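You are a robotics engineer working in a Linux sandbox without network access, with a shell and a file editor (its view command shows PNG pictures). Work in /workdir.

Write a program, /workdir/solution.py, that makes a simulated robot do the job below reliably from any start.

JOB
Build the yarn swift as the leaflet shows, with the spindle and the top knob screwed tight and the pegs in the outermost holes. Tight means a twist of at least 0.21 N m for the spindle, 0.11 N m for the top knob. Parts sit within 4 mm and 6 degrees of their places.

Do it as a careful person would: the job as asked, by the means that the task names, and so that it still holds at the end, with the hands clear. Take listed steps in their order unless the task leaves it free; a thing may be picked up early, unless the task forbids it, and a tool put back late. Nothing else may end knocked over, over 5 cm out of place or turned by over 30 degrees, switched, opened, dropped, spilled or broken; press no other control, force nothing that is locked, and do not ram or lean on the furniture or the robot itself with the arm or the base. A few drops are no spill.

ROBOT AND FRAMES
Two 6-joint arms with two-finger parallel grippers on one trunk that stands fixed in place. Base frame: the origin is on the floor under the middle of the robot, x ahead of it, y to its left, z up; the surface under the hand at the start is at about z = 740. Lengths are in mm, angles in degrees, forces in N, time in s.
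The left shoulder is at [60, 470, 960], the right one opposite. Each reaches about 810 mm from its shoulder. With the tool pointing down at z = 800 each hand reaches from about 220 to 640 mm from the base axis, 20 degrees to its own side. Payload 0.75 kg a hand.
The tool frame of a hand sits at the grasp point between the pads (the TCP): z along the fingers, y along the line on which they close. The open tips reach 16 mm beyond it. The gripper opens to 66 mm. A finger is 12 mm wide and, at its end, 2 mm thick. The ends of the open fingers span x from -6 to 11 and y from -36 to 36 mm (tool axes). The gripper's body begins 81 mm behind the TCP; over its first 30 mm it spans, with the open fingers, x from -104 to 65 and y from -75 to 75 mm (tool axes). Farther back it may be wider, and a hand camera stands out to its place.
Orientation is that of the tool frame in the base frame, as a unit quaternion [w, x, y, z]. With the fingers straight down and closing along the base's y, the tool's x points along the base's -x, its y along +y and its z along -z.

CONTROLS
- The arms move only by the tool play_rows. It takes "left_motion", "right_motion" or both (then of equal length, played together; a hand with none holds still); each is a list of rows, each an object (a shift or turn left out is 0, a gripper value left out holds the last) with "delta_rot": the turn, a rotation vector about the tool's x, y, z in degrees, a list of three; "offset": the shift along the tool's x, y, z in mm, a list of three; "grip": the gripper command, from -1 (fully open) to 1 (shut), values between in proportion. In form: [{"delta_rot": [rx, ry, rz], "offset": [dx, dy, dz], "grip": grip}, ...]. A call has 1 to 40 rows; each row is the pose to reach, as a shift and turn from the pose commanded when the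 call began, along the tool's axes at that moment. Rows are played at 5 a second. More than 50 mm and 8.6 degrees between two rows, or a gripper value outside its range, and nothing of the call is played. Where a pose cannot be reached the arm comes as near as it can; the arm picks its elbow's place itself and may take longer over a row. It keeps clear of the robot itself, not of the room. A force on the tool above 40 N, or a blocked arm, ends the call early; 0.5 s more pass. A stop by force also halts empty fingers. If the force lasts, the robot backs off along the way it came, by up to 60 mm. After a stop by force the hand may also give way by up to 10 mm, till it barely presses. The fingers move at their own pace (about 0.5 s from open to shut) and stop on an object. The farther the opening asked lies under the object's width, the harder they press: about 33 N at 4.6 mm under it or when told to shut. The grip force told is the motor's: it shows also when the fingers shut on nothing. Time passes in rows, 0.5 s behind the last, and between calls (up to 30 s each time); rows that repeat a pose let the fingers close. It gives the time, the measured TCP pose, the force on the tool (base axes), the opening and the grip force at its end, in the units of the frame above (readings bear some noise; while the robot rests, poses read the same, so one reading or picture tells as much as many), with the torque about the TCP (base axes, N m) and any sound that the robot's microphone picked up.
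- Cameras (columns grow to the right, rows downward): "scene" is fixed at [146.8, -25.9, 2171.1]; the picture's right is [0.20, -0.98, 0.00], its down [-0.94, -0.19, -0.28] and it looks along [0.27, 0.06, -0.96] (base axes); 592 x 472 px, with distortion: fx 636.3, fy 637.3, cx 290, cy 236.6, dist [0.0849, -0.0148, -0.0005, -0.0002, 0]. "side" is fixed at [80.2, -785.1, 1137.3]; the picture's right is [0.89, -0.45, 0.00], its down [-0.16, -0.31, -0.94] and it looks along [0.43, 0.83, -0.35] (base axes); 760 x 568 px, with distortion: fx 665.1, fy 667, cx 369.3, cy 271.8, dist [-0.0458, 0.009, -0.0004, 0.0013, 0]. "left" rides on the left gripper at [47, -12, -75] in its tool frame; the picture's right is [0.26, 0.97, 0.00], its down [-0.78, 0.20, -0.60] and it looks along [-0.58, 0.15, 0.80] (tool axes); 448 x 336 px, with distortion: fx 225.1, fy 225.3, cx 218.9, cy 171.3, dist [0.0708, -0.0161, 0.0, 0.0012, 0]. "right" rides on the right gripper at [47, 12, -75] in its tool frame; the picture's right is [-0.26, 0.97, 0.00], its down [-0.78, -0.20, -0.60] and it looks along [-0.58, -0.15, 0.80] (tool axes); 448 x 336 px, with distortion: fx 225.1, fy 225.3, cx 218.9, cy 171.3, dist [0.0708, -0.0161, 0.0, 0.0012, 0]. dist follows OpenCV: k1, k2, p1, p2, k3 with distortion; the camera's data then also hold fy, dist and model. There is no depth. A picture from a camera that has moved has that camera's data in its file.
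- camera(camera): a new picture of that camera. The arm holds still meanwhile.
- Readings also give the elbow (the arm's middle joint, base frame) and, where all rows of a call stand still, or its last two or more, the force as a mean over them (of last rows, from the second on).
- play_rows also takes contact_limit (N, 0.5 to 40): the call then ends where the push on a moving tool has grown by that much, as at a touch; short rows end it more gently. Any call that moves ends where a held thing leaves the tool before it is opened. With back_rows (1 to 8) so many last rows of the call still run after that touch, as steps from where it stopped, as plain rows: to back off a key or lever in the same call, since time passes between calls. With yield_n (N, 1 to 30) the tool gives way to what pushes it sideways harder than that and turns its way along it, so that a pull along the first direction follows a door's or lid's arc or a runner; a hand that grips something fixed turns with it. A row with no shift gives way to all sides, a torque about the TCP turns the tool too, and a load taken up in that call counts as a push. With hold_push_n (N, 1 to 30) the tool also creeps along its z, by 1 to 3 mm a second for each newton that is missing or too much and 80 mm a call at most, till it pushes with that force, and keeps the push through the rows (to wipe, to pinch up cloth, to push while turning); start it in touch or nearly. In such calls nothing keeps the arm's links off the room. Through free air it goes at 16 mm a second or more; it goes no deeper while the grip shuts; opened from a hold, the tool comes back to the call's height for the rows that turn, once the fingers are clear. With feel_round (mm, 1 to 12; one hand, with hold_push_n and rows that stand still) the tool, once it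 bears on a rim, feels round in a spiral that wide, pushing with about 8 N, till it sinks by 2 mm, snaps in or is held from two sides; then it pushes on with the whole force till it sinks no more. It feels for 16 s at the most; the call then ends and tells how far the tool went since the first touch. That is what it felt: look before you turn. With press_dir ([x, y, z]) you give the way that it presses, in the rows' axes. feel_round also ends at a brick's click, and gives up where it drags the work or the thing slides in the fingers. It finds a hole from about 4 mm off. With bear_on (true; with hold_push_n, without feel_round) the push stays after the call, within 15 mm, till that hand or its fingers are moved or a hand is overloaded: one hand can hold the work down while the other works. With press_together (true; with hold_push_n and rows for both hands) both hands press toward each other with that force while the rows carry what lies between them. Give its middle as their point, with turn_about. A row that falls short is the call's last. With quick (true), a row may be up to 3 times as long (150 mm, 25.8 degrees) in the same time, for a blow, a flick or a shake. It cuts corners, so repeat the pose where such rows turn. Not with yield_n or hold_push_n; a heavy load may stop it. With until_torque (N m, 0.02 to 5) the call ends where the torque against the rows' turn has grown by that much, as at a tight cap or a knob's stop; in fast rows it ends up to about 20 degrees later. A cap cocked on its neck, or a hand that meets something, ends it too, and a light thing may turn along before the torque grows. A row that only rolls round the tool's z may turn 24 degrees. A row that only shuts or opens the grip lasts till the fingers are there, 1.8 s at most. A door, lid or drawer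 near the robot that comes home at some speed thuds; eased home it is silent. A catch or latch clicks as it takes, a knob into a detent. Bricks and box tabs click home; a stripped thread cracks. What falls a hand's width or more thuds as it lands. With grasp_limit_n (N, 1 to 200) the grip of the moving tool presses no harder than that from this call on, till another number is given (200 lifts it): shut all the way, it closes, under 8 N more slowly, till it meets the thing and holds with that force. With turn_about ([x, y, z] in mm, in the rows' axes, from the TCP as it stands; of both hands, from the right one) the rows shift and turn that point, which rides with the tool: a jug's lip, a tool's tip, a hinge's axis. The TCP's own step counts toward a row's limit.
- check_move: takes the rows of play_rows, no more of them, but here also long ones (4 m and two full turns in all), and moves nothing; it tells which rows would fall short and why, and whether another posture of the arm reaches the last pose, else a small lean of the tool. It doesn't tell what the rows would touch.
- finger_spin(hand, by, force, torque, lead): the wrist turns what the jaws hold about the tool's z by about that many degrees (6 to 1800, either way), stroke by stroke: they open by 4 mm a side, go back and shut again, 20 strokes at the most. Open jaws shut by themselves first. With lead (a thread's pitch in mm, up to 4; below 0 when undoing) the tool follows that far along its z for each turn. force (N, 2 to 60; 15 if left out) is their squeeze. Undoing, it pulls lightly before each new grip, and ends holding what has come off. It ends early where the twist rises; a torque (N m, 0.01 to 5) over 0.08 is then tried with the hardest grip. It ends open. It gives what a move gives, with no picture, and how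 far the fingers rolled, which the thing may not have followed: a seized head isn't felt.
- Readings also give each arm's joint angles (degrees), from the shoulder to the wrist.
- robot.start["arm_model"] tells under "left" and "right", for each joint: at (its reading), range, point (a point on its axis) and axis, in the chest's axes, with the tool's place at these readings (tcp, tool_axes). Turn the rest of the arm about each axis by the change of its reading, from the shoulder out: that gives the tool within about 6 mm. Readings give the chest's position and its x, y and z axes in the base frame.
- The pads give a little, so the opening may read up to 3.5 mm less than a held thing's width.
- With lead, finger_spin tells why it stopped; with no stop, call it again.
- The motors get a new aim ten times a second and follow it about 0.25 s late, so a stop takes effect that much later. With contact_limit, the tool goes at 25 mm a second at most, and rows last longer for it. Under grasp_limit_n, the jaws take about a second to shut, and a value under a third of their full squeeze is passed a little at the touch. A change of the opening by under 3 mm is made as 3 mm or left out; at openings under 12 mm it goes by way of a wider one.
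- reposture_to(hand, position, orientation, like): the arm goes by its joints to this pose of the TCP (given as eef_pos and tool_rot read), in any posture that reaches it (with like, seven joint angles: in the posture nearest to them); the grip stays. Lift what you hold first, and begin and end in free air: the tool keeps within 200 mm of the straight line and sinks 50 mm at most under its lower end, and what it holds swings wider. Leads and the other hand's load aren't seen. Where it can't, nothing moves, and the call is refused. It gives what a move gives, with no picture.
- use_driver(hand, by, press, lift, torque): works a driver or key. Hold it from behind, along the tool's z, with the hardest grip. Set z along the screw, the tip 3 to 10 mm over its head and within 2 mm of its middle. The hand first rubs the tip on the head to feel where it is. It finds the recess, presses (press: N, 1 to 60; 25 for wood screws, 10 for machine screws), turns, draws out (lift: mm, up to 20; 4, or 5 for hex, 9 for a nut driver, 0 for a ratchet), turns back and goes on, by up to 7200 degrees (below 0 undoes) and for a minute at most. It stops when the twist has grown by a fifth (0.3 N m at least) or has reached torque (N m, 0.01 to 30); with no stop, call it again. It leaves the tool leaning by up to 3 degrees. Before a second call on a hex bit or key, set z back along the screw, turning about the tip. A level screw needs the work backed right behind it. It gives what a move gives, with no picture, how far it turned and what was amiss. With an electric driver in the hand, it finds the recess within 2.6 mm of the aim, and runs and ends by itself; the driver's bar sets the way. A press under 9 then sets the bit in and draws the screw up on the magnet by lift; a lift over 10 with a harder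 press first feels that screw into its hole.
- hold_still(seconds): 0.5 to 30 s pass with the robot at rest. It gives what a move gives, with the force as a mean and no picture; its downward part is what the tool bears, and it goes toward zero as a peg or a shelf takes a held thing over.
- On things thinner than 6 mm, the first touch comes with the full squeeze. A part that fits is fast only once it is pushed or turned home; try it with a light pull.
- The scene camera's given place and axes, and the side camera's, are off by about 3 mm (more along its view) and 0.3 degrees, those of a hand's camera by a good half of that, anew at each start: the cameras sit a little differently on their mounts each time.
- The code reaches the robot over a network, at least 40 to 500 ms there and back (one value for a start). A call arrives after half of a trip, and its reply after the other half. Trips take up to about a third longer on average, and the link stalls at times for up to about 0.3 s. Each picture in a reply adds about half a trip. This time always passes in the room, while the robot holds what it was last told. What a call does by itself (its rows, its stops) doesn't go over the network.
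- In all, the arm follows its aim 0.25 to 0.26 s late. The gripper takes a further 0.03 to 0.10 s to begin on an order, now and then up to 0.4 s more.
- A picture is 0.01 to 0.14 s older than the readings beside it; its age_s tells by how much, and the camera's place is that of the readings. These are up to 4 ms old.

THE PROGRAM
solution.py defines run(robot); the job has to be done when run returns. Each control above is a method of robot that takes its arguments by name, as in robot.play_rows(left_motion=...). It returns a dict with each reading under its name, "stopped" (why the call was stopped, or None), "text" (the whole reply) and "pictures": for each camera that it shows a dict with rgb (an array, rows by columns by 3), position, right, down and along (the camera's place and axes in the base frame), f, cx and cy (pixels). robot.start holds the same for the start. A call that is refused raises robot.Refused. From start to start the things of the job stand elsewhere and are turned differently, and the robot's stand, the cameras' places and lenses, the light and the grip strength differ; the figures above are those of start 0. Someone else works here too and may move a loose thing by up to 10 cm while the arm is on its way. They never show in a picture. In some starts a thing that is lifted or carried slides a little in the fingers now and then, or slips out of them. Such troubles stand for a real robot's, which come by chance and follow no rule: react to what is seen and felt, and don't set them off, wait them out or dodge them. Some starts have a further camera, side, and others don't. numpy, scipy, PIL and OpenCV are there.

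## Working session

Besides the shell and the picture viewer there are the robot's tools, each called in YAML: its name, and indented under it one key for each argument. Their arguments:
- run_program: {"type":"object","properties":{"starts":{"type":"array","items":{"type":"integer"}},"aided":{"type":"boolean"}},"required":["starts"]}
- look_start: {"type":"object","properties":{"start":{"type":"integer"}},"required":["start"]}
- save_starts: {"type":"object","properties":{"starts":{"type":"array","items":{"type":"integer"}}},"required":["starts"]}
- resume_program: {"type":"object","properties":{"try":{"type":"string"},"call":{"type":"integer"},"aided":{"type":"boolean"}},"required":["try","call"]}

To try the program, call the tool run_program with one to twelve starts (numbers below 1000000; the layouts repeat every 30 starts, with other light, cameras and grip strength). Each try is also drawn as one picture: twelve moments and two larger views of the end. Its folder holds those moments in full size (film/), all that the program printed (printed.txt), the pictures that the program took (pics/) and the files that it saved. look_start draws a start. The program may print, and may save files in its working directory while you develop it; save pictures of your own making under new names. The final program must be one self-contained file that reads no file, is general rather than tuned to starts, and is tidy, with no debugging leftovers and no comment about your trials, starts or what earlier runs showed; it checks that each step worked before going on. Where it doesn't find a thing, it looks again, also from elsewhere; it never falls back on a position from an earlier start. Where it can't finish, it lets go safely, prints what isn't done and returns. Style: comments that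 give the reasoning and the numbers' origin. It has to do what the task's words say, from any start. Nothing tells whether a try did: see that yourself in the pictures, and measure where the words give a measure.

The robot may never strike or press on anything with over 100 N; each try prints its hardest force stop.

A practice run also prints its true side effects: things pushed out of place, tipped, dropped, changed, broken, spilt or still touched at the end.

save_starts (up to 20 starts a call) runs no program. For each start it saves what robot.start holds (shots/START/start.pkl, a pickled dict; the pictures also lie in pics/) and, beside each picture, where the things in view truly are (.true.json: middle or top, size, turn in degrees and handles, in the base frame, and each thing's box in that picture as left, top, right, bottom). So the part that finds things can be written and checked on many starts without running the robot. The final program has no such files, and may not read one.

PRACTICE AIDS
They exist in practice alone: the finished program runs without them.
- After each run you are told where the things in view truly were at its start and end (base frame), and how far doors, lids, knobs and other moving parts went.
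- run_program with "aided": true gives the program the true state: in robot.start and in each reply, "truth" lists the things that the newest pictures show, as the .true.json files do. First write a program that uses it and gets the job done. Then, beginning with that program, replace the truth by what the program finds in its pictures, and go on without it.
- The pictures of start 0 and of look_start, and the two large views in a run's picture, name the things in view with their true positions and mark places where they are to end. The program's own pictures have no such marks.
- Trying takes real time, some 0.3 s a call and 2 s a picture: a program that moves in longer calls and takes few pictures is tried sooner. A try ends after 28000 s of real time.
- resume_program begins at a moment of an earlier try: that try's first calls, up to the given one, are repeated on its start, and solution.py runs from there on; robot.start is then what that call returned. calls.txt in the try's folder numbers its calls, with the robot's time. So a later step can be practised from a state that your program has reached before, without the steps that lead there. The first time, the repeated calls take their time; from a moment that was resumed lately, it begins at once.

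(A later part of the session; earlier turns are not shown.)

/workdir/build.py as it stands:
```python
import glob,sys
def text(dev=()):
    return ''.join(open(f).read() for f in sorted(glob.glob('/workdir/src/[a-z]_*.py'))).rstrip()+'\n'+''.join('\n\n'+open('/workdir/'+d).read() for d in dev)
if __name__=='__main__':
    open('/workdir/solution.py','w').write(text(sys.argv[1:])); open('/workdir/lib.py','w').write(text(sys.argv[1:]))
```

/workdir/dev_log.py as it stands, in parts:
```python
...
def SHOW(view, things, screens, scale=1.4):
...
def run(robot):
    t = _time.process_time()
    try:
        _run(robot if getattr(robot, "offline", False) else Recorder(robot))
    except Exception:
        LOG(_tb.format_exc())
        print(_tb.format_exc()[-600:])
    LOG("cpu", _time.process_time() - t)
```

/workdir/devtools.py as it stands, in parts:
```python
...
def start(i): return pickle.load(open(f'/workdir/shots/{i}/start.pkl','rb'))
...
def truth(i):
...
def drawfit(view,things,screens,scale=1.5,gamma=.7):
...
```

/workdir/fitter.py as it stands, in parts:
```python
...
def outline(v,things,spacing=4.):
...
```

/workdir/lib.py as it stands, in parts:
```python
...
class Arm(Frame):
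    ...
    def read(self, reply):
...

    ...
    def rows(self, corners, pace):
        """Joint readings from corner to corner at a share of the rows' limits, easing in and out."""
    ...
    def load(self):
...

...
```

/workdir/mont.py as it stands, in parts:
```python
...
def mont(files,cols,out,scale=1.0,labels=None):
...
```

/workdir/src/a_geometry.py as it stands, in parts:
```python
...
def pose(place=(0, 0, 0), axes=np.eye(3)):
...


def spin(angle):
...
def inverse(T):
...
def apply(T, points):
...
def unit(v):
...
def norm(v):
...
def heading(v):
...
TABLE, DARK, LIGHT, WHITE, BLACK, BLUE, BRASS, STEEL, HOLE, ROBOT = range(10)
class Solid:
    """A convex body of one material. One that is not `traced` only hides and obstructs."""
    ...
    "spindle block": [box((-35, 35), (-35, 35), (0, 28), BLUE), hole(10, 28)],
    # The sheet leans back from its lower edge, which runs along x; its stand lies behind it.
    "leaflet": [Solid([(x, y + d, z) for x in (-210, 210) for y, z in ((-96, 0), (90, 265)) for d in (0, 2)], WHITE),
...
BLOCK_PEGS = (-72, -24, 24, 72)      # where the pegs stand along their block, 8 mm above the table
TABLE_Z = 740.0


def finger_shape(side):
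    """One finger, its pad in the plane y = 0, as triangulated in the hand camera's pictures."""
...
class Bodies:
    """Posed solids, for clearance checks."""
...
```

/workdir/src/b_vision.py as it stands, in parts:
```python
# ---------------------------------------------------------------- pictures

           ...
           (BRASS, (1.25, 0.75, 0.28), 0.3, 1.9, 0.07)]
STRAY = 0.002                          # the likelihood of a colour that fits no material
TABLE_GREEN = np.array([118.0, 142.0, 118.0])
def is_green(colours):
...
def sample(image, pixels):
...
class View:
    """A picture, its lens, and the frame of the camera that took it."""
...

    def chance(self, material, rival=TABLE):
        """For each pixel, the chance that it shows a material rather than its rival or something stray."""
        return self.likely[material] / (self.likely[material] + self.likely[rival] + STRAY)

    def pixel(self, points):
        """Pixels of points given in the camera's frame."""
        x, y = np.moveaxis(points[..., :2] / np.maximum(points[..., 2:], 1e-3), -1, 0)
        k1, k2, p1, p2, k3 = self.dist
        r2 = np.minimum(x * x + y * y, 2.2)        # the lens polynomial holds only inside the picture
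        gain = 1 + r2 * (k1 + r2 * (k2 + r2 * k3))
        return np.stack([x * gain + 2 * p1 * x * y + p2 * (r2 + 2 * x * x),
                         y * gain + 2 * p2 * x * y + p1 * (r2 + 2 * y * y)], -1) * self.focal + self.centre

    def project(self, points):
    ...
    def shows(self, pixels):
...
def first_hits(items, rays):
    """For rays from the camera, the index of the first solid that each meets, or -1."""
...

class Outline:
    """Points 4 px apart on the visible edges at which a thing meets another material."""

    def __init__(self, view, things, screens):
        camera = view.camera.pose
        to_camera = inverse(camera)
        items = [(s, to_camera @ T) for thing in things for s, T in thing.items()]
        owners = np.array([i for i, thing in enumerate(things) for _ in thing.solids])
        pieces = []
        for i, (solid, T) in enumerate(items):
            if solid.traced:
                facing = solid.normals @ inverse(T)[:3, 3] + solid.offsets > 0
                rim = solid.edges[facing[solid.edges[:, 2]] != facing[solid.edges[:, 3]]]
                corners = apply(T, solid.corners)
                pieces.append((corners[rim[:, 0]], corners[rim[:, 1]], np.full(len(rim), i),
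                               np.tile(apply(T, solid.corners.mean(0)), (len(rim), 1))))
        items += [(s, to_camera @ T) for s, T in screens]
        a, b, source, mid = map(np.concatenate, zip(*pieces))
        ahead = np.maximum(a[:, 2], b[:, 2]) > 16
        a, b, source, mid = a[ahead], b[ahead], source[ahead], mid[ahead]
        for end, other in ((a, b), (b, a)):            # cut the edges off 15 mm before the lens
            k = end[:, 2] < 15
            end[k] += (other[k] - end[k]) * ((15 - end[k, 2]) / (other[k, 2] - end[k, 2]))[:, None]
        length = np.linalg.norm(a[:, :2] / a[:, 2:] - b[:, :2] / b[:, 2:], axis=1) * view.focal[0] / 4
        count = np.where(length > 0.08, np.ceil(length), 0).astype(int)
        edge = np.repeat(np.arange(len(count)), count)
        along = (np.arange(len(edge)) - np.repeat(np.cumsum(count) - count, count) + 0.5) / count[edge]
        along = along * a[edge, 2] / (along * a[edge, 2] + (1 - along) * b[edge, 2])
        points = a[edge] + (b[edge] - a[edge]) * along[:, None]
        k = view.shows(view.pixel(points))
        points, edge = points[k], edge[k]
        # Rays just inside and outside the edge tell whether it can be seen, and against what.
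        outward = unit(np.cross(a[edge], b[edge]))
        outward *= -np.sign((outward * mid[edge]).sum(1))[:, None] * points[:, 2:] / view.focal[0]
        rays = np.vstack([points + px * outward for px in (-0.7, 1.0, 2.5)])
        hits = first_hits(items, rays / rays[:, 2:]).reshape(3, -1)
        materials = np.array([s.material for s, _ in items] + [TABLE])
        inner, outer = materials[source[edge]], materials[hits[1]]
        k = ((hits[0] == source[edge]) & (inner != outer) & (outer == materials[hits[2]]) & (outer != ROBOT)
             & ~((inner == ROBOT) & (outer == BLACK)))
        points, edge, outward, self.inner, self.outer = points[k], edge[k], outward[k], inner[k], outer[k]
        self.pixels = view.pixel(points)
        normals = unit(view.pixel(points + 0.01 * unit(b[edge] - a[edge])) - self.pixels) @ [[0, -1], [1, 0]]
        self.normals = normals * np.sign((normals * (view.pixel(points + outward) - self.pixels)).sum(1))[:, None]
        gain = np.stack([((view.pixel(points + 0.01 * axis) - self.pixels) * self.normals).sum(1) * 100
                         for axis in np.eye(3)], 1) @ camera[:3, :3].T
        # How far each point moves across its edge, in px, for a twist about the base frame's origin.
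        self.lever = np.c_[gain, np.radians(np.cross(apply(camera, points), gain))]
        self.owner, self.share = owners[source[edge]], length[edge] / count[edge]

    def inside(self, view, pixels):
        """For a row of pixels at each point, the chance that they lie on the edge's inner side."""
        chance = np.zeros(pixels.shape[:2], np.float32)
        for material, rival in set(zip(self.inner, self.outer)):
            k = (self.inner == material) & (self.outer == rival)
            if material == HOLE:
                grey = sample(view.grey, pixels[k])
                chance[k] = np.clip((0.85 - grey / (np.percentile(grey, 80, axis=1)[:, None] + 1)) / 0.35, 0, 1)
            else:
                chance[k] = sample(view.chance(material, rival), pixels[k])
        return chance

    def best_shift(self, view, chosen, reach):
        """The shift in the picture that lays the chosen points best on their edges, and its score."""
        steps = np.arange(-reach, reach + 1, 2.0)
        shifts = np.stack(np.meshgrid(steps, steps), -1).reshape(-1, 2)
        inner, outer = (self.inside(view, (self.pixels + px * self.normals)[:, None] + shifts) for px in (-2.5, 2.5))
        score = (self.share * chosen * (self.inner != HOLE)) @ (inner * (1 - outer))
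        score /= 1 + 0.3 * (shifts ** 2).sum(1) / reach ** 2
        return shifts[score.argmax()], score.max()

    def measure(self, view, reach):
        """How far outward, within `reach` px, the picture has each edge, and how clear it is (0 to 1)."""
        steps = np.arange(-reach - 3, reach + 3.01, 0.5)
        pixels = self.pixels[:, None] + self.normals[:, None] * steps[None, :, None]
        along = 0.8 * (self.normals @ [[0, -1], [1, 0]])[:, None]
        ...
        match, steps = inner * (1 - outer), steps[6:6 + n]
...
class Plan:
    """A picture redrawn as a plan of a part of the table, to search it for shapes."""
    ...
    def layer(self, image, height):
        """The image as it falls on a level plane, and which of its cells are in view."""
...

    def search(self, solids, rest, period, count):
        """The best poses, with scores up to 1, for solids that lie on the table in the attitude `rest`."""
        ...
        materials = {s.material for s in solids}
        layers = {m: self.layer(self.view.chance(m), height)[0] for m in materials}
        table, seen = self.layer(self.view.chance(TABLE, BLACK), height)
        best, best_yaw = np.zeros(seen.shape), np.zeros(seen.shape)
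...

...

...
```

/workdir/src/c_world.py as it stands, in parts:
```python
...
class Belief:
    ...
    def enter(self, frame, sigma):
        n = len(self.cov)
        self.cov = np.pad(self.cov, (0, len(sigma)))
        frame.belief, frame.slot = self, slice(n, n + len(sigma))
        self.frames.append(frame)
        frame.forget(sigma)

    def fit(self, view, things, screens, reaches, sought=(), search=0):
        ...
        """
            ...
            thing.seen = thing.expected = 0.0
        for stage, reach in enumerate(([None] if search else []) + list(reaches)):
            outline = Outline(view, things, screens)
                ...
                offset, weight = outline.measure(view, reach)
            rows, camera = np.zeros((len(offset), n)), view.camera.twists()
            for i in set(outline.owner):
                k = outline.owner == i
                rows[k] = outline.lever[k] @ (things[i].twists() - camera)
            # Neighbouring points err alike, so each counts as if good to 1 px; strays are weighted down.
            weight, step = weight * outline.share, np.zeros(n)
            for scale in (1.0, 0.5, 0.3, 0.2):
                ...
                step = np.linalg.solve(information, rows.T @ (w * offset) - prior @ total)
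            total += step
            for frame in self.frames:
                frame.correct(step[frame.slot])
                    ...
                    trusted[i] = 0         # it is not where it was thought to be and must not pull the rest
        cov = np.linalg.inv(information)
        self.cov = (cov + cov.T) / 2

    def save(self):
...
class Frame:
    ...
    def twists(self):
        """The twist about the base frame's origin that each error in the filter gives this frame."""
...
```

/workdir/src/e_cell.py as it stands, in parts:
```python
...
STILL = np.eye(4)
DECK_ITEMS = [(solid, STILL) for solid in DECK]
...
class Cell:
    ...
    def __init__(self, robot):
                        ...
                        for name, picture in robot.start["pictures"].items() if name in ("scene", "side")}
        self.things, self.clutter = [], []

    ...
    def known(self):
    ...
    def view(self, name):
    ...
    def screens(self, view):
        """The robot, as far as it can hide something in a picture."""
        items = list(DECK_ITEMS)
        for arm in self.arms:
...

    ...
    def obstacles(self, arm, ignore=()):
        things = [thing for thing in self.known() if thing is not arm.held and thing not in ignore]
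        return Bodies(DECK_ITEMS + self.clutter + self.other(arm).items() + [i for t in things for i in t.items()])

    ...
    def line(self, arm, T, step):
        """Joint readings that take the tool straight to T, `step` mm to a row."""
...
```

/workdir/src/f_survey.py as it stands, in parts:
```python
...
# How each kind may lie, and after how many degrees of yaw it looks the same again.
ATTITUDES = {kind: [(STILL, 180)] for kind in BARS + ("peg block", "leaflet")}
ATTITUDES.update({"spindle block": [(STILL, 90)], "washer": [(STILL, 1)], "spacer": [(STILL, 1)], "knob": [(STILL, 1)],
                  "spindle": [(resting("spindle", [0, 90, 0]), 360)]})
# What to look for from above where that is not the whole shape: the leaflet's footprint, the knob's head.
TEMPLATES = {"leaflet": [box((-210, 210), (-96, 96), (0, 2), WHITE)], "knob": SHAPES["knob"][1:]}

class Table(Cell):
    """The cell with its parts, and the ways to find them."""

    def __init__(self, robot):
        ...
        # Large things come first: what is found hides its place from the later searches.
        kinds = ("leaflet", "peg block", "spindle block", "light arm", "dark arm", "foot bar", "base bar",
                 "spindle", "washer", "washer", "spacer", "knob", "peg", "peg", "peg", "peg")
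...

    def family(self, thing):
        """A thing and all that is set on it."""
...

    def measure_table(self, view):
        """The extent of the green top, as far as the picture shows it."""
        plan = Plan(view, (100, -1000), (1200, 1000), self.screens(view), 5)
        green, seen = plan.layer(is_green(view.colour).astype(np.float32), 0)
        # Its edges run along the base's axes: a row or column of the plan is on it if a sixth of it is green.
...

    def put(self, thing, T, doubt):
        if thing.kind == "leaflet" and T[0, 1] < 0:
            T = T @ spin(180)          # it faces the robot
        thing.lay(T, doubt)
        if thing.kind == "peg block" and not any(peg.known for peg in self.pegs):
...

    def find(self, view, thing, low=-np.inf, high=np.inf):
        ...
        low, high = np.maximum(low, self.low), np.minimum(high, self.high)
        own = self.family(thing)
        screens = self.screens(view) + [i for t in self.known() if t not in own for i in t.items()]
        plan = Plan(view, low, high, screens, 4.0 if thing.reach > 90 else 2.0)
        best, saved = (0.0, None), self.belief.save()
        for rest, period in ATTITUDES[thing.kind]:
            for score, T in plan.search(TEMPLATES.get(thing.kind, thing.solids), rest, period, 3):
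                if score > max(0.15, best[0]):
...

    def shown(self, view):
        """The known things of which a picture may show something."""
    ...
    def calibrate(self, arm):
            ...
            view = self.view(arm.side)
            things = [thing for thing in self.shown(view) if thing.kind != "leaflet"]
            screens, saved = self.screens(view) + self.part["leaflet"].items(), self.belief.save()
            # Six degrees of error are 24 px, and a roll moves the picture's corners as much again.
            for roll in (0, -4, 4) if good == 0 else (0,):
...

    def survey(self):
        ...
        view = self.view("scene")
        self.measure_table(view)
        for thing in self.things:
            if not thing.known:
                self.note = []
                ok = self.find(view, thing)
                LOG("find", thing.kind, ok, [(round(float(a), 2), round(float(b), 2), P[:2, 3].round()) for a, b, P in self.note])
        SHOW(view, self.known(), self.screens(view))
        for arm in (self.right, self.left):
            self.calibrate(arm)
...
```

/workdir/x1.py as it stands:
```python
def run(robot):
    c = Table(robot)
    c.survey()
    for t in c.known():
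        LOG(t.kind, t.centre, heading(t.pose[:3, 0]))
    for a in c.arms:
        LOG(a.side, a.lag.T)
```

View /workdir/v/a.png

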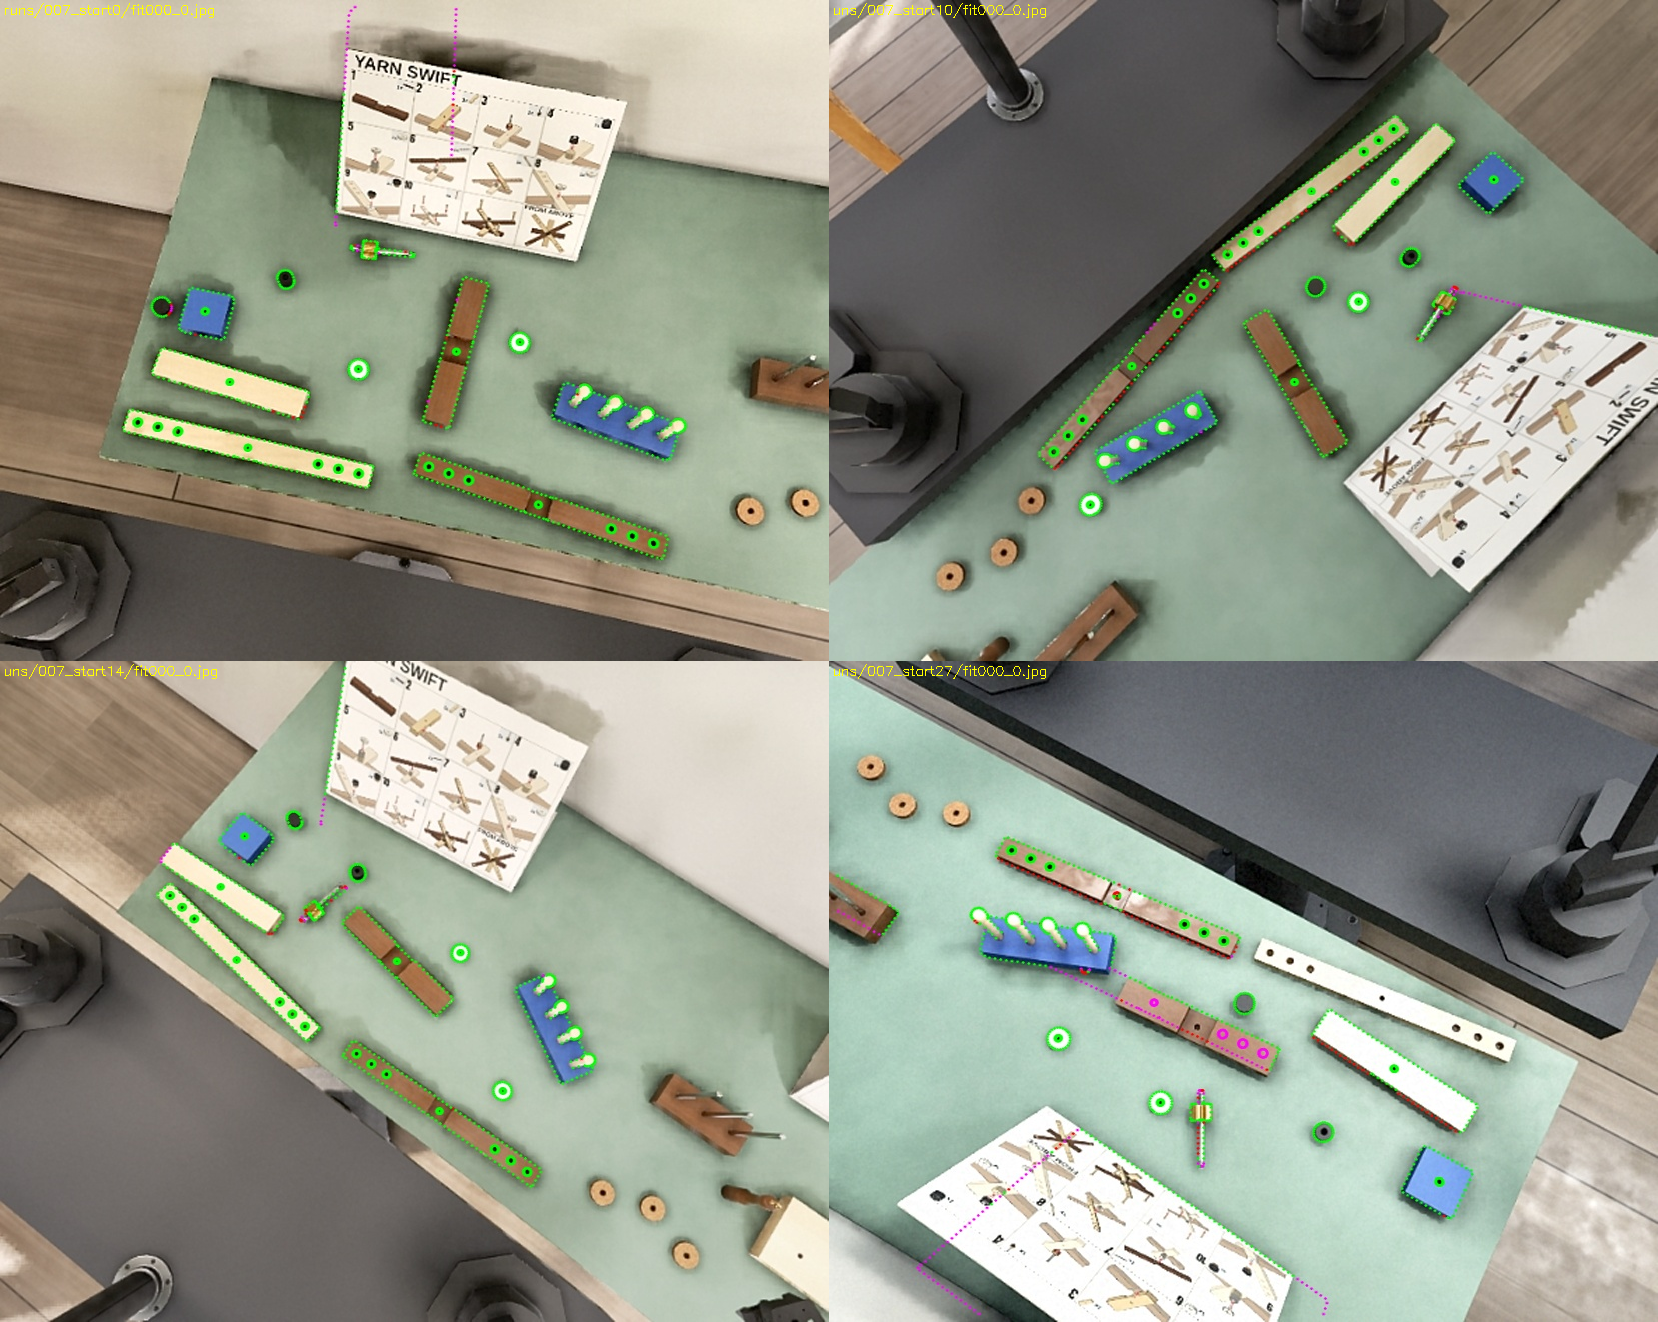

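```bash
cd /workdir && ls runs/007_start27 runs/007_start27/pics | head -40 | tr '\n' ' '; python3 mont.py v/a.png 3 1 runs/007_start27/fit000_{2,4,7}.jpg runs/007_start10/fit000_{2,6,8}.jpg
```

```text
runs/007_start27: calls.txt film film.png fit000_0.jpg fit000_1.jpg fit000_2.jpg fit000_3.jpg fit000_4.jpg fit000_5.jpg fit000_6.jpg fit000_7.jpg fit000_8.jpg fit000_9.jpg log.txt pics printed.txt solution.py  runs/007_start27/pics: 000_left.json 000_left.png 000_right.json 000_right.png 000_scene.json 000_scene.png 000_side.json 000_side.png 004_scene.json 004_scene.png 007_right.json 007_right.png 009_right.json 009_right.png 012_right.json 012_right.png 016_right.json 016_right.png 022_left.json 022_left.png 
```

View /workdir/v/a.png

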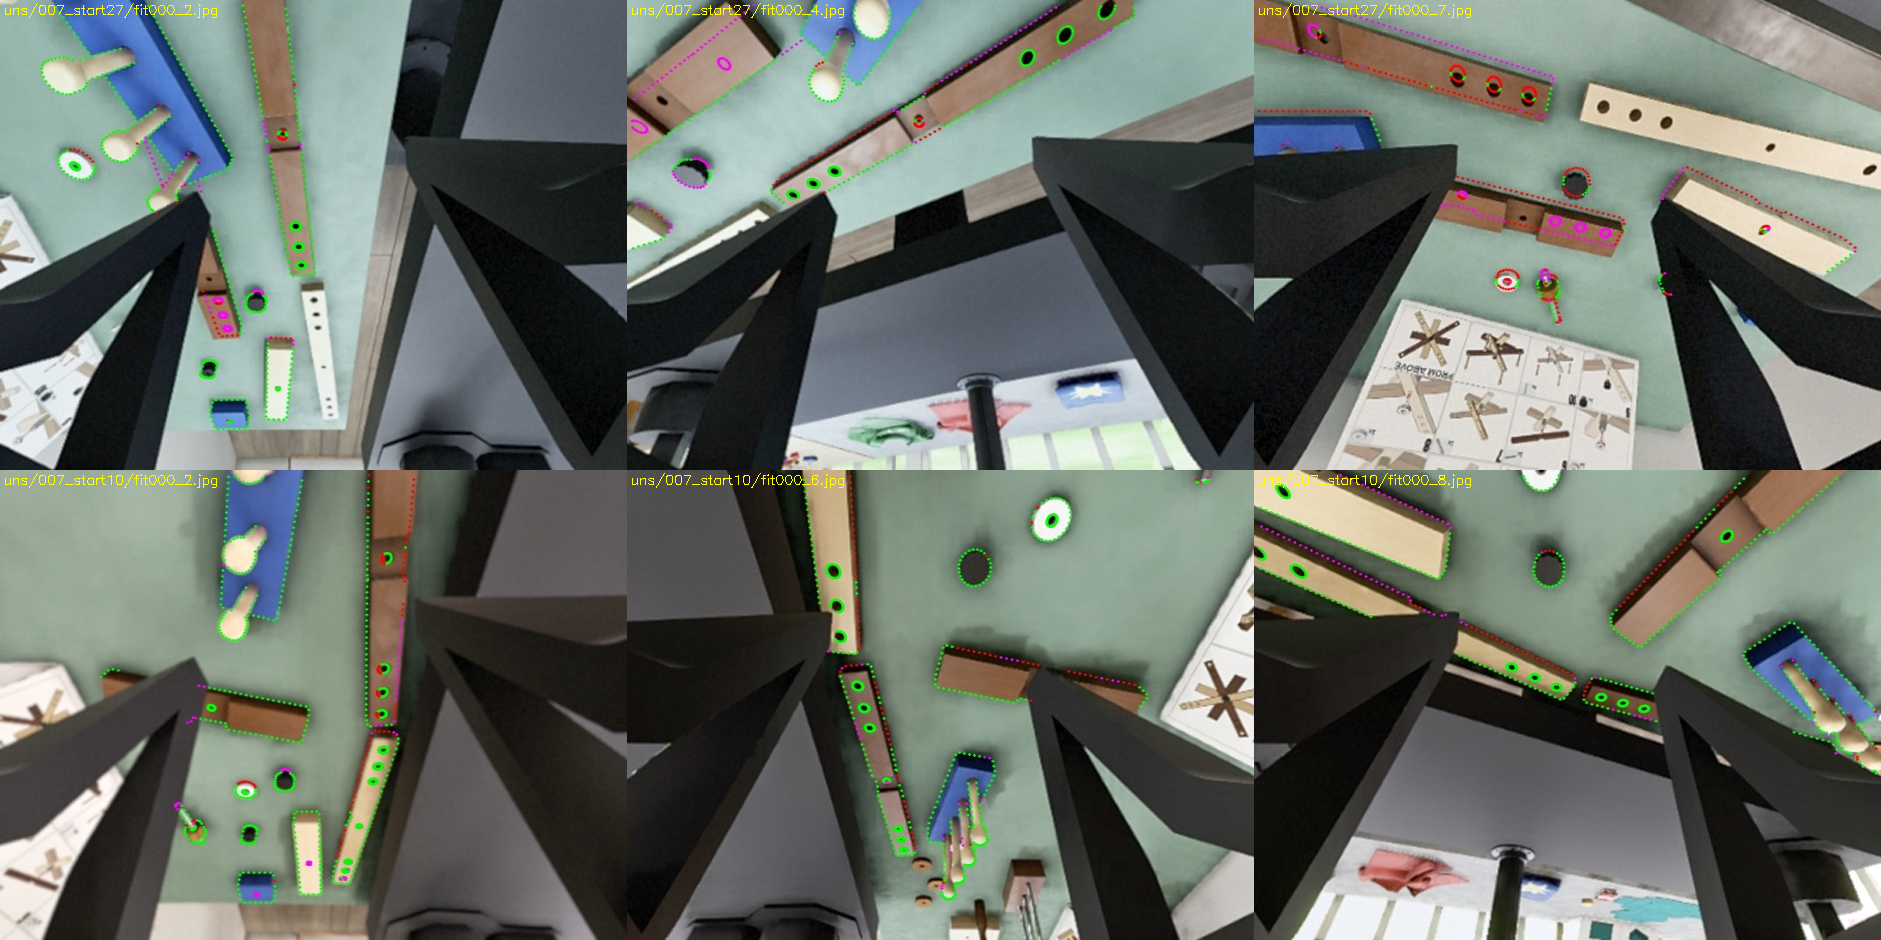

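```bash
cd /workdir && python3 - <<'EOF'
p='src/b_vision.py'; s=open(p).read()
a=s.index('    def chance(self, material'); b=s.index('    def pixel(')
s=s[:a]+'''    def chance(self, materials, rivals):
        """For each pixel, the chance that it shows one of the materials rather than a rival or something stray."""
        own = self.likely[list(materials)].sum(0)
        return own / (own + self.likely[list(rivals)].sum(0) + STRAY)

'''+s[b:]
a=s.index('class Outline:'); b=s.index('    def best_shift(')
s=s[:a]+'''class Outline:
    """Points 4 px apart on the visible edges at which a thing meets another material or its top meets its side."""

    def __init__(self, view, things, screens):
        camera = view.camera.pose
        to_camera = inverse(camera)
        items = [(s, to_camera @ T) for thing in things for s, T in thing.items()]
        owners = np.array([i for i, thing in enumerate(things) for _ in thing.solids])
        pieces = []
        for i, (solid, T) in enumerate(items):
            if solid.traced:
                faces = solid.edges[:, 2:]
                facing = (solid.normals @ inverse(T)[:3, 3] + solid.offsets > 0)[faces]
                rise = (solid.normals @ (camera @ T)[2, :3])[faces]
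                top, sharp = (rise > 0.7) & facing, (solid.normals[faces].prod(1).sum(1) < 0.5)
                crease = facing.all(1) & top.any(1) & sharp & (solid.material not in (HOLE, ROBOT, STEEL))
                k = crease | (facing[:, 0] != facing[:, 1])
                corners = apply(T, solid.corners)
                # A point on the inner side of each edge: the solid's middle, or for a crease that of its top.
                top_normal = solid.normals[faces[np.arange(len(faces)), top.argmax(1)]]
                mid = solid.corners.mean(0) - crease[:, None] * top_normal * (
                    (solid.corners.mean(0) - solid.corners[solid.edges[:, 0]]) * top_normal).sum(1)[:, None]
                pieces.append((corners[solid.edges[k, 0]], corners[solid.edges[k, 1]], np.full(k.sum(), i),
                               apply(T, mid[k]), crease[k], ~top.any(1)[k], rise[k].min(1) < -0.7))
        items += [(s, to_camera @ T) for s, T in screens]
        pieces = list(map(np.concatenate, zip(*pieces)))
        ahead = np.maximum(pieces[0][:, 2], pieces[1][:, 2]) > 16
        a, b, source, mid, crease, flank, bottom = (piece[ahead] for piece in pieces)
        for end, other in ((a, b), (b, a)):            # cut the edges off 15 mm before the lens
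            k = end[:, 2] < 15
            end[k] += (other[k] - end[k]) * ((15 - end[k, 2]) / (other[k, 2] - end[k, 2]))[:, None]
        length = np.linalg.norm(a[:, :2] / a[:, 2:] - b[:, :2] / b[:, 2:], axis=1) * view.focal[0] / 4
        count = np.where(length > 0.08, np.ceil(length), 0).astype(int)
        edge = np.repeat(np.arange(len(count)), count)
        along = (np.arange(len(edge)) - np.repeat(np.cumsum(count) - count, count) + 0.5) / count[edge]
        along = along * a[edge, 2] / (along * a[edge, 2] + (1 - along) * b[edge, 2])
        points = a[edge] + (b[edge] - a[edge]) * along[:, None]
        k = view.shows(view.pixel(points))
        points, edge = points[k], edge[k]
        # Rays just inside and outside the edge tell whether it can be seen, and against what.
        outward = unit(np.cross(a[edge], b[edge]))
        outward *= -np.sign((outward * mid[edge]).sum(1))[:, None] * points[:, 2:] / view.focal[0]
        rays = np.vstack([points + px * outward for px in (-0.7, 1.0, 2.5)])
        hits = first_hits(items, rays / rays[:, 2:]).reshape(3, -1)
        materials = np.array([s.material for s, _ in items] + [TABLE])
        inner, outer = materials[source[edge]], materials[hits[1]]
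        k = ((hits[0] == source[edge]) & (outer == materials[hits[2]]) & (outer != ROBOT)
             & np.where(crease[edge], hits[2] == source[edge], inner != outer) & ~((inner == ROBOT) & (outer == BLACK)))
        points, edge, outward, self.inner, self.outer = points[k], edge[k], outward[k], inner[k], outer[k]
        self.pixels = view.pixel(points)
        normals = unit(view.pixel(points + 0.01 * unit(b[edge] - a[edge])) - self.pixels) @ [[0, -1], [1, 0]]
        self.normals = normals * np.sign((normals * (view.pixel(points + outward) - self.pixels)).sum(1))[:, None]
        gain = np.stack([((view.pixel(points + 0.01 * axis) - self.pixels) * self.normals).sum(1) * 100
                         for axis in np.eye(3)], 1) @ camera[:3, :3].T
        # How far each point moves across its edge, in px, for a twist about the base frame's origin.
        self.lever = np.c_[gain, np.radians(np.cross(apply(camera, points), gain))]
        self.owner, self.flank = owners[source[edge]], flank[edge]
        # Contact shadows blur a thing's lower edges, and light may leave a crease faint: both count less.
        self.share = (length / np.maximum(count, 1) * np.where(bottom, 0.3, np.where(crease, 0.7, 1)))[edge]

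    def inside(self, view, pixels):
        """For a row of pixels at each point, the chance that they lie on the edge's inner side."""
        chance = np.zeros(pixels.shape[:2], np.float32)
        for material, rival, flank in set(zip(self.inner, self.outer, self.flank)):
            k = (self.inner == material) & (self.outer == rival) & (self.flank == flank)
            if material in (HOLE, rival):
                grey = sample(view.grey, pixels[k])
                dim = np.clip((0.87 - grey / (np.percentile(grey, 80, axis=1)[:, None] + 1)) / 0.3, 0, 1)
                chance[k] = dim if material == HOLE else (1 - dim) * sample(view.chance([material], [TABLE]), pixels[k])
            else:
                # A side in shade loses its colour.
                shades = {DARK, BLACK} if flank and rival not in (DARK, BLACK) and material != BLACK else set()
                chance[k] = sample(view.chance({material} | shades, [rival]), pixels[k])
        return chance

'''+s[b:]
s=s.replace("self.view.chance(m)","self.view.chance([m], RIVALS.get(m, [TABLE]))").replace("self.view.chance(TABLE, BLACK)","self.view.chance([TABLE], [BLACK])")
s=s.replace("STRAY = 0.002 ","RIVALS = {LIGHT: [TABLE, DARK]}        # sheen on dark wood looks like light wood in shade\nSTRAY = 0.002 ")
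s=s.replace('''    def search(self, solids''','''    def patches(self, image, least):
        """The outlines, in mm, of the patches of at least so many mm^2 in which an image is over a half."""
        mask = (self.layer(image.astype(np.float32), 0)[0] > 0.5).astype(np.uint8)
        outlines = cv2.findContours(cv2.morphologyEx(mask, cv2.MORPH_OPEN, np.ones((3, 3))),
                                    cv2.RETR_EXTERNAL, cv2.CHAIN_APPROX_SIMPLE)[0]
        return [self.cells[line[:, 0, 1], line[:, 0, 0]].astype(np.float32) for line in outlines
                if cv2.contourArea(line) * self.cell ** 2 >= least]

    def search(self, solids''')
open(p,'w').write(s)

p='src/c_world.py'; s=open(p).read()
s=s.replace('''        n = len(self.cov)
        prior = np.linalg.inv(self.cov + 1e-8 * np.eye(n))
        total, trusted = np.zeros(n), np.ones(len(things))
''','''        # Blur and shade bias a thing's edges all alike: in this picture it may seem 0.3 px shifted or swollen.
        n, m = len(self.cov), len(self.cov) + 3 * len(things)
        prior = np.eye(m) / 0.3 ** 2
        prior[:n, :n] = np.linalg.inv(self.cov + 1e-8 * np.eye(n))
        total, trusted = np.zeros(m), np.ones(len(things))
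''').replace("np.zeros((len(offset), n)), view","np.zeros((len(offset), m)), view").replace('''                rows[k] = outline.lever[k] @ (things[i].twists() - camera)
''','''                rows[k, :n] = outline.lever[k] @ (things[i].twists() - camera)
                rows[k, n + 3 * i:n + 3 * i + 3] = np.c_[outline.normals[k], outline.inner[k] != HOLE]
''').replace("outline.share, np.zeros(n)","outline.share, np.zeros(m)").replace("            total += step\n","            total[:n] += step[:n]\n").replace("cov = np.linalg.inv(information)\n","cov = np.linalg.inv(information)[:n, :n]\n")
s=s.replace("for stage, reach in enumerate(([None] if search else []) + list(reaches)):","for reach in ([None] if search else []) + list(reaches):")
open(p,'w').write(s)

p='src/a_geometry.py'; s=open(p).read()
a=s.index('    # The sheet leans back'); b=s.index('}\nBARS')
s=s[:a]+s[b:]
s=s.replace('''TABLE_Z = 740.0
''','''TABLE_Z = 740.0
# A leaflet on its stand, with 12 mm to spare: it leans back from its lower edge, which runs along y.
LEAFLET = Solid([(x, y, z) for x, z in ((-12, 0), (205, 0), (205, 277), (182, 277)) for y in (-222, 222)], WHITE, False)
''')
open(p,'w').write(s)

p='src/f_survey.py'; s=open(p).read()
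s=s.replace('BARS + ("peg block", "leaflet")','BARS + ("peg block",)')
a=s.index('# What to look for from above'); b=s.index('class Table')
s=s[:a]+'''
'''+s[b:]
s=s.replace('("leaflet", "peg block",','("peg block",').replace('''        if thing.kind == "leaflet" and T[0, 1] < 0:
            T = T @ spin(180)          # it faces the robot
''','')
s=s.replace("TEMPLATES.get(thing.kind, thing.solids)",'thing.solids[thing.kind == "knob":]')
s=s.replace('''    def put(''','''    def find_leaflets(self, view):
        """A leaflet is a large white patch; the long side of it that faces the robot is its lower edge."""
        plan = Plan(view, self.low, self.high, self.screens(view), 3)
        for patch in plan.patches(view.chance([WHITE], [TABLE, LIGHT]), 100 ** 2):
            corners = cv2.approxPolyDP(cv2.convexHull(patch), 8, True)[:, 0].astype(float)
            sides = [sorted(side, key=lambda p: p[1]) for side in zip(corners, np.roll(corners, 1, 0))]
            sides = [(a, b) for a, b in sides if b[1] - a[1] > max(60, 2 * abs(b[0] - a[0]))]
            if sides:
                a, b = min(sides, key=lambda side: side[0][0] + side[1][0] - 0.5 * norm(side[1] - side[0]))
                # If the picture cuts the edge short, it is the end toward the middle that shows.
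                mid = (a + b) / 2 if norm(b - a) > 400 else b - 210 * unit(b - a) if b[1] < 0 else a + 210 * unit(b - a)
                self.leaflets.append((LEAFLET, pose([*mid, TABLE_Z]) @ spin(heading(b - a) - 90)))

    def find_clutter(self, view):
        """Whatever else is on the table. One picture tells no height: anything but a small ring counts as tall."""
        hidden = self.screens(view) + [item for thing in self.known() for item in thing.items()]
        plan = Plan(view, self.low + 8, self.high - 8, hidden, 3)
        for patch in plan.patches(view.chance([DARK, LIGHT, WHITE, BRASS, BLUE], [TABLE, BLACK]), 22 ** 2):
            size = cv2.minAreaRect(patch)[1]
            if min(size) > 15:
                height = 190 if max(size) > 52 else 20
                corners = [(x, y, TABLE_Z + z) for x, y in cv2.boxPoints(cv2.minAreaRect(patch)) for z in (0, height)]
                self.clutter.append((Solid(corners, TABLE, False), STILL))

    def put(''')
s=s.replace('''            things = [thing for thing in self.shown(view) if thing.kind != "leaflet"]
            screens, saved = self.screens(view) + self.part["leaflet"].items(), self.belief.save()
''','''            things, screens, saved = self.shown(view), self.screens(view), self.belief.save()
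''')
s=s.replace('''        self.measure_table(view)
''','''        self.measure_table(view)
        self.find_leaflets(view)
''').replace('''        SHOW(view, self.known(), self.screens(view))
''','''        self.find_clutter(view)
        SHOW(view, self.known(), self.screens(view))
''')
open(p,'w').write(s)
p='src/e_cell.py'; s=open(p).read()
s=s.replace("self.things, self.clutter = [], []","self.things, self.leaflets, self.clutter = [], [], []").replace('''        """The robot, as far as it can hide something in a picture."""
        items = list(DECK_ITEMS)''','''        """What can hide a part in a picture."""
        items = DECK_ITEMS + self.leaflets''').replace("return Bodies(DECK_ITEMS + self.clutter + self.other(arm).items() + [i for t in things for i in t.items()])","""return Bodies(DECK_ITEMS + self.leaflets + self.clutter + self.other(arm).items()
                      + [item for thing in things for item in thing.items()])""")
open(p,'w').write(s)
s=open('dev_log.py').read().replace('getattr(robot, "offline", False)','type(robot).__name__ == "Replay"'); open('dev_log.py','w').write(s)
s=open('devtools.py').read()+'''
def loadpic(base):
    d=json.load(open(base+'.json')); d['rgb']=cv2.imread(base+'.png')[...,::-1].copy(); return d
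def wire(im,view,items,scale,col=(0,255,255)):
    for s,T in items:
        C=apply(T,s.corners)
        for e in s.edges:
            P=np.linspace(C[e[0]],C[e[1]],8)
            if (apply(inverse(view.camera.pose),P)[:,2]>20).all(): cv2.polylines(im,[np.round(view.project(P)*scale).astype(np.int32)],False,col,1)
    return im
'''
open('devtools.py','w').write(s)
EOF
cat > t8.py <<'EOF'
from devtools import *
import time,sys
class R: pass
ims=[]
for i in range(30):
    r=R(); r.start=start(i); c=Table(r)
    v=View(r.start['pictures']['scene'],c.cameras['scene']); c.measure_table(v); c.find_leaflets(v)
    for t in c.things:
        for k,T in truth(i):
            if k==t.kind and not any(o.known and norm(o.place-T[:3,3])<5 for o in c.things) and not t.known and k!='peg': c.put(t,T,1)
    if i%30 in (0,2,5,8,10,14,17,22,27,12,20,24,6,9,25): ims.append(wire(drawfit(v,[],[],.65,1),v,c.leaflets,.65,(0,0,255)))
    print(len(c.leaflets),c.low,c.high,end=';')
mont(ims,5,'v/a.png',1)
EOF
python3 build.py x1.py dev_log.py && python3 t8.py
```

```text
1 [ 255 -640] [945 490];1 [  115 -1000] [950 545];2 [  200 -1000] [855 445];1 [ 210 -515] [900 600];1 [ 210 -550] [905 545];2 [ 220 -925] [915 645];1 [ 210 -485] [855 595];1 [ 210 -575] [870 600];1 [ 205 -760] [905 700];1 [ 180 -570] [850 550];1 [ 165 -745] [840 605];1 [ 215 -965] [900 455];1 [ 180 -640] [845 450];1 [  210 -1000] [910 495];1 [ 210 -885] [905 495];1 [  210 -1000] [900 500];1 [ 205 -745] [910 545];1 [ 215 -545] [860 640];1 [ 210 -505] [905 600];2 [  205 -1000] [910 495];1 [ 270 -630] [960 655];2 [ 215 -920] [900 495];0 [ 260 -605] [960 555];1 [  215 -1000] [905 595];0 [ 265 -455] [900 590];1 [ 200 -970] [860 555];1 [ 210 -655] [900 495];0 [ 220 -710] [930 605];1 [ 210 -580] [905 495];1 [ 205 -675] [1195  495];
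```

View /workdir/v/a.png

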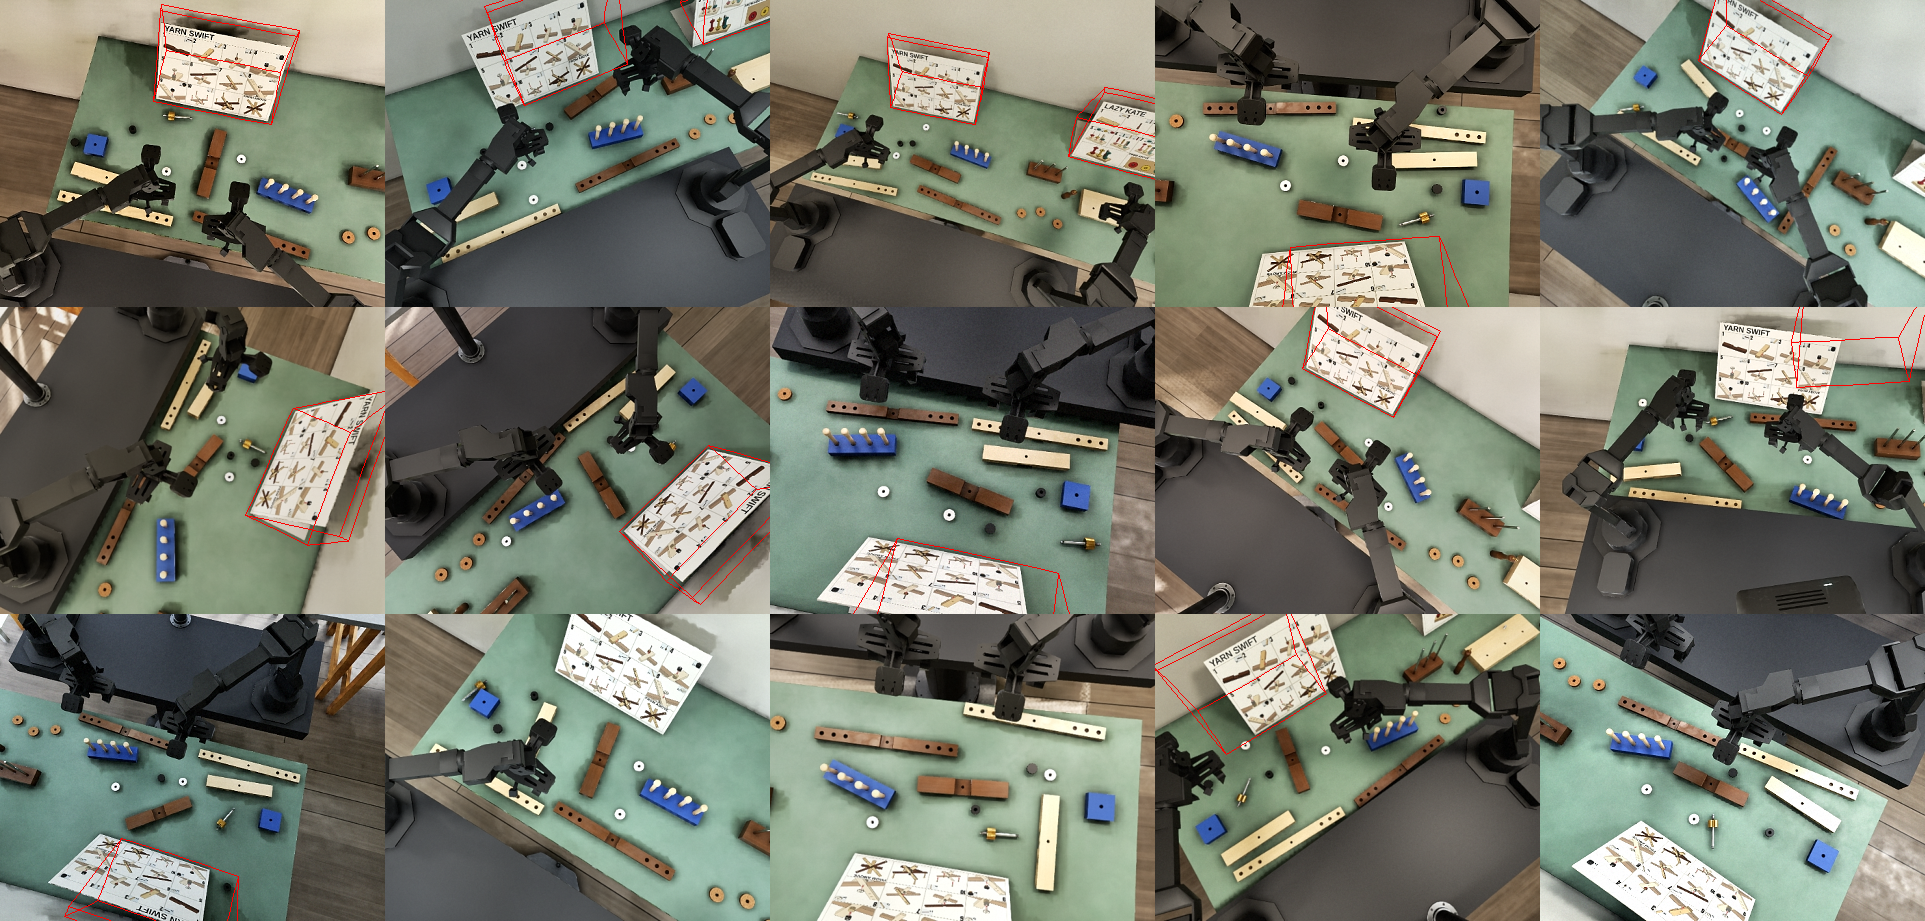

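```bash
cd /workdir && python3 - <<'EOF'
p='src/b_vision.py'; s=open(p).read()
a=s.index('    def patches('); b=s.index('    def search(')
s=s[:a]+'''    def patches(self, image, least, bridge=1):
        """Outlines of the patches, of `least` mm^2 or more, where an image is over a half; gaps of `bridge` cells close."""
        mask = (self.layer(image.astype(np.float32), 0)[0] > 0.5).astype(np.uint8)
        mask = cv2.morphologyEx(mask, cv2.MORPH_CLOSE, np.ones((bridge, bridge)))
        mask = cv2.morphologyEx(mask, cv2.MORPH_OPEN, np.ones((bridge + 2, bridge + 2)))
        return [self.cells[line[:, 0, 1], line[:, 0, 0]].astype(np.float32)
                for line in cv2.findContours(mask, cv2.RETR_EXTERNAL, cv2.CHAIN_APPROX_SIMPLE)[0]
                if cv2.contourArea(line) * self.cell ** 2 >= least]

'''+s[b:]
open(p,'w').write(s)
p='src/f_survey.py'; s=open(p).read()
s=s.replace("plan.layer(is_green(view.colour).astype(np.float32), 0)","plan.layer(is_green(view.colour) * view.chance([TABLE], [WHITE, BLACK]), 0)")
s=s.replace('''        plan = Plan(view, self.low, self.high, self.screens(view), 3)
        for patch in plan.patches(view.chance([WHITE], [TABLE, LIGHT]), 100 ** 2):''','''        plan = Plan(view, self.low, self.high, self.hidden(view), 3)
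        for patch in plan.patches(view.chance([WHITE, LIGHT], [TABLE]), 110 ** 2, 5):
            if cv2.mean(view.chance([WHITE], [TABLE, DARK]), cv2.fillConvexPoly(
                    np.zeros(view.grey.shape, np.uint8), cv2.convexHull(np.round(view.project(
                        np.c_[patch, np.full(len(patch), TABLE_Z)])).astype(np.int32)), 1))[0] < 0.4:
                continue''')
s=s.replace('''        hidden = self.screens(view) + [item for thing in self.known() for item in thing.items()]
        plan = Plan(view, self.low + 8, self.high - 8, hidden, 3)''','''        plan = Plan(view, self.low + 8, self.high - 8, self.hidden(view), 3)''')
s=s.replace('''        own = self.family(thing)
        screens = self.screens(view) + [i for t in self.known() if t not in own for i in t.items()]
''','''        screens = self.hidden(view, self.family(thing))
''')
s=s.replace('''    def measure_table(''','''    def hidden(self, view, but=()):
        return self.screens(view) + [item for thing in self.known() if thing not in but for item in thing.items()]

    def measure_table(''')
s=s.replace('''        self.find_leaflets(view)
        for thing in self.things:
''','''        for thing in self.things:
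            if thing.kind == "spindle":
                self.find_leaflets(view)       # before the small parts, which its figures could pass for
''')
open(p,'w').write(s)
s=open('t8.py').read().replace("c.measure_table(v); c.find_leaflets(v)","c.measure_table(v)").replace("    if i%30 in","    c.find_leaflets(v)\n    if i%30 in").replace("print(len(c.leaflets),c.low,c.high,end=';')","print(len(c.leaflets),c.low[0],c.high[0],end=';')")
open('t8.py','w').write(s)
EOF
python3 build.py x1.py dev_log.py && python3 t8.py
```

```text
1 255 940;1 135 950;2 200 855;1 210 900;1 215 905;2 220 910;1 210 855;1 210 865;1 205 905;1 185 845;1 165 835;1 215 895;1 180 845;1 210 900;1 210 905;2 210 895;1 205 905;1 215 855;1 210 905;3 205 910;1 270 960;2 215 895;1 260 960;2 215 895;1 265 900;2 200 860;1 210 900;1 220 910;1 210 900;1 205 910;
```

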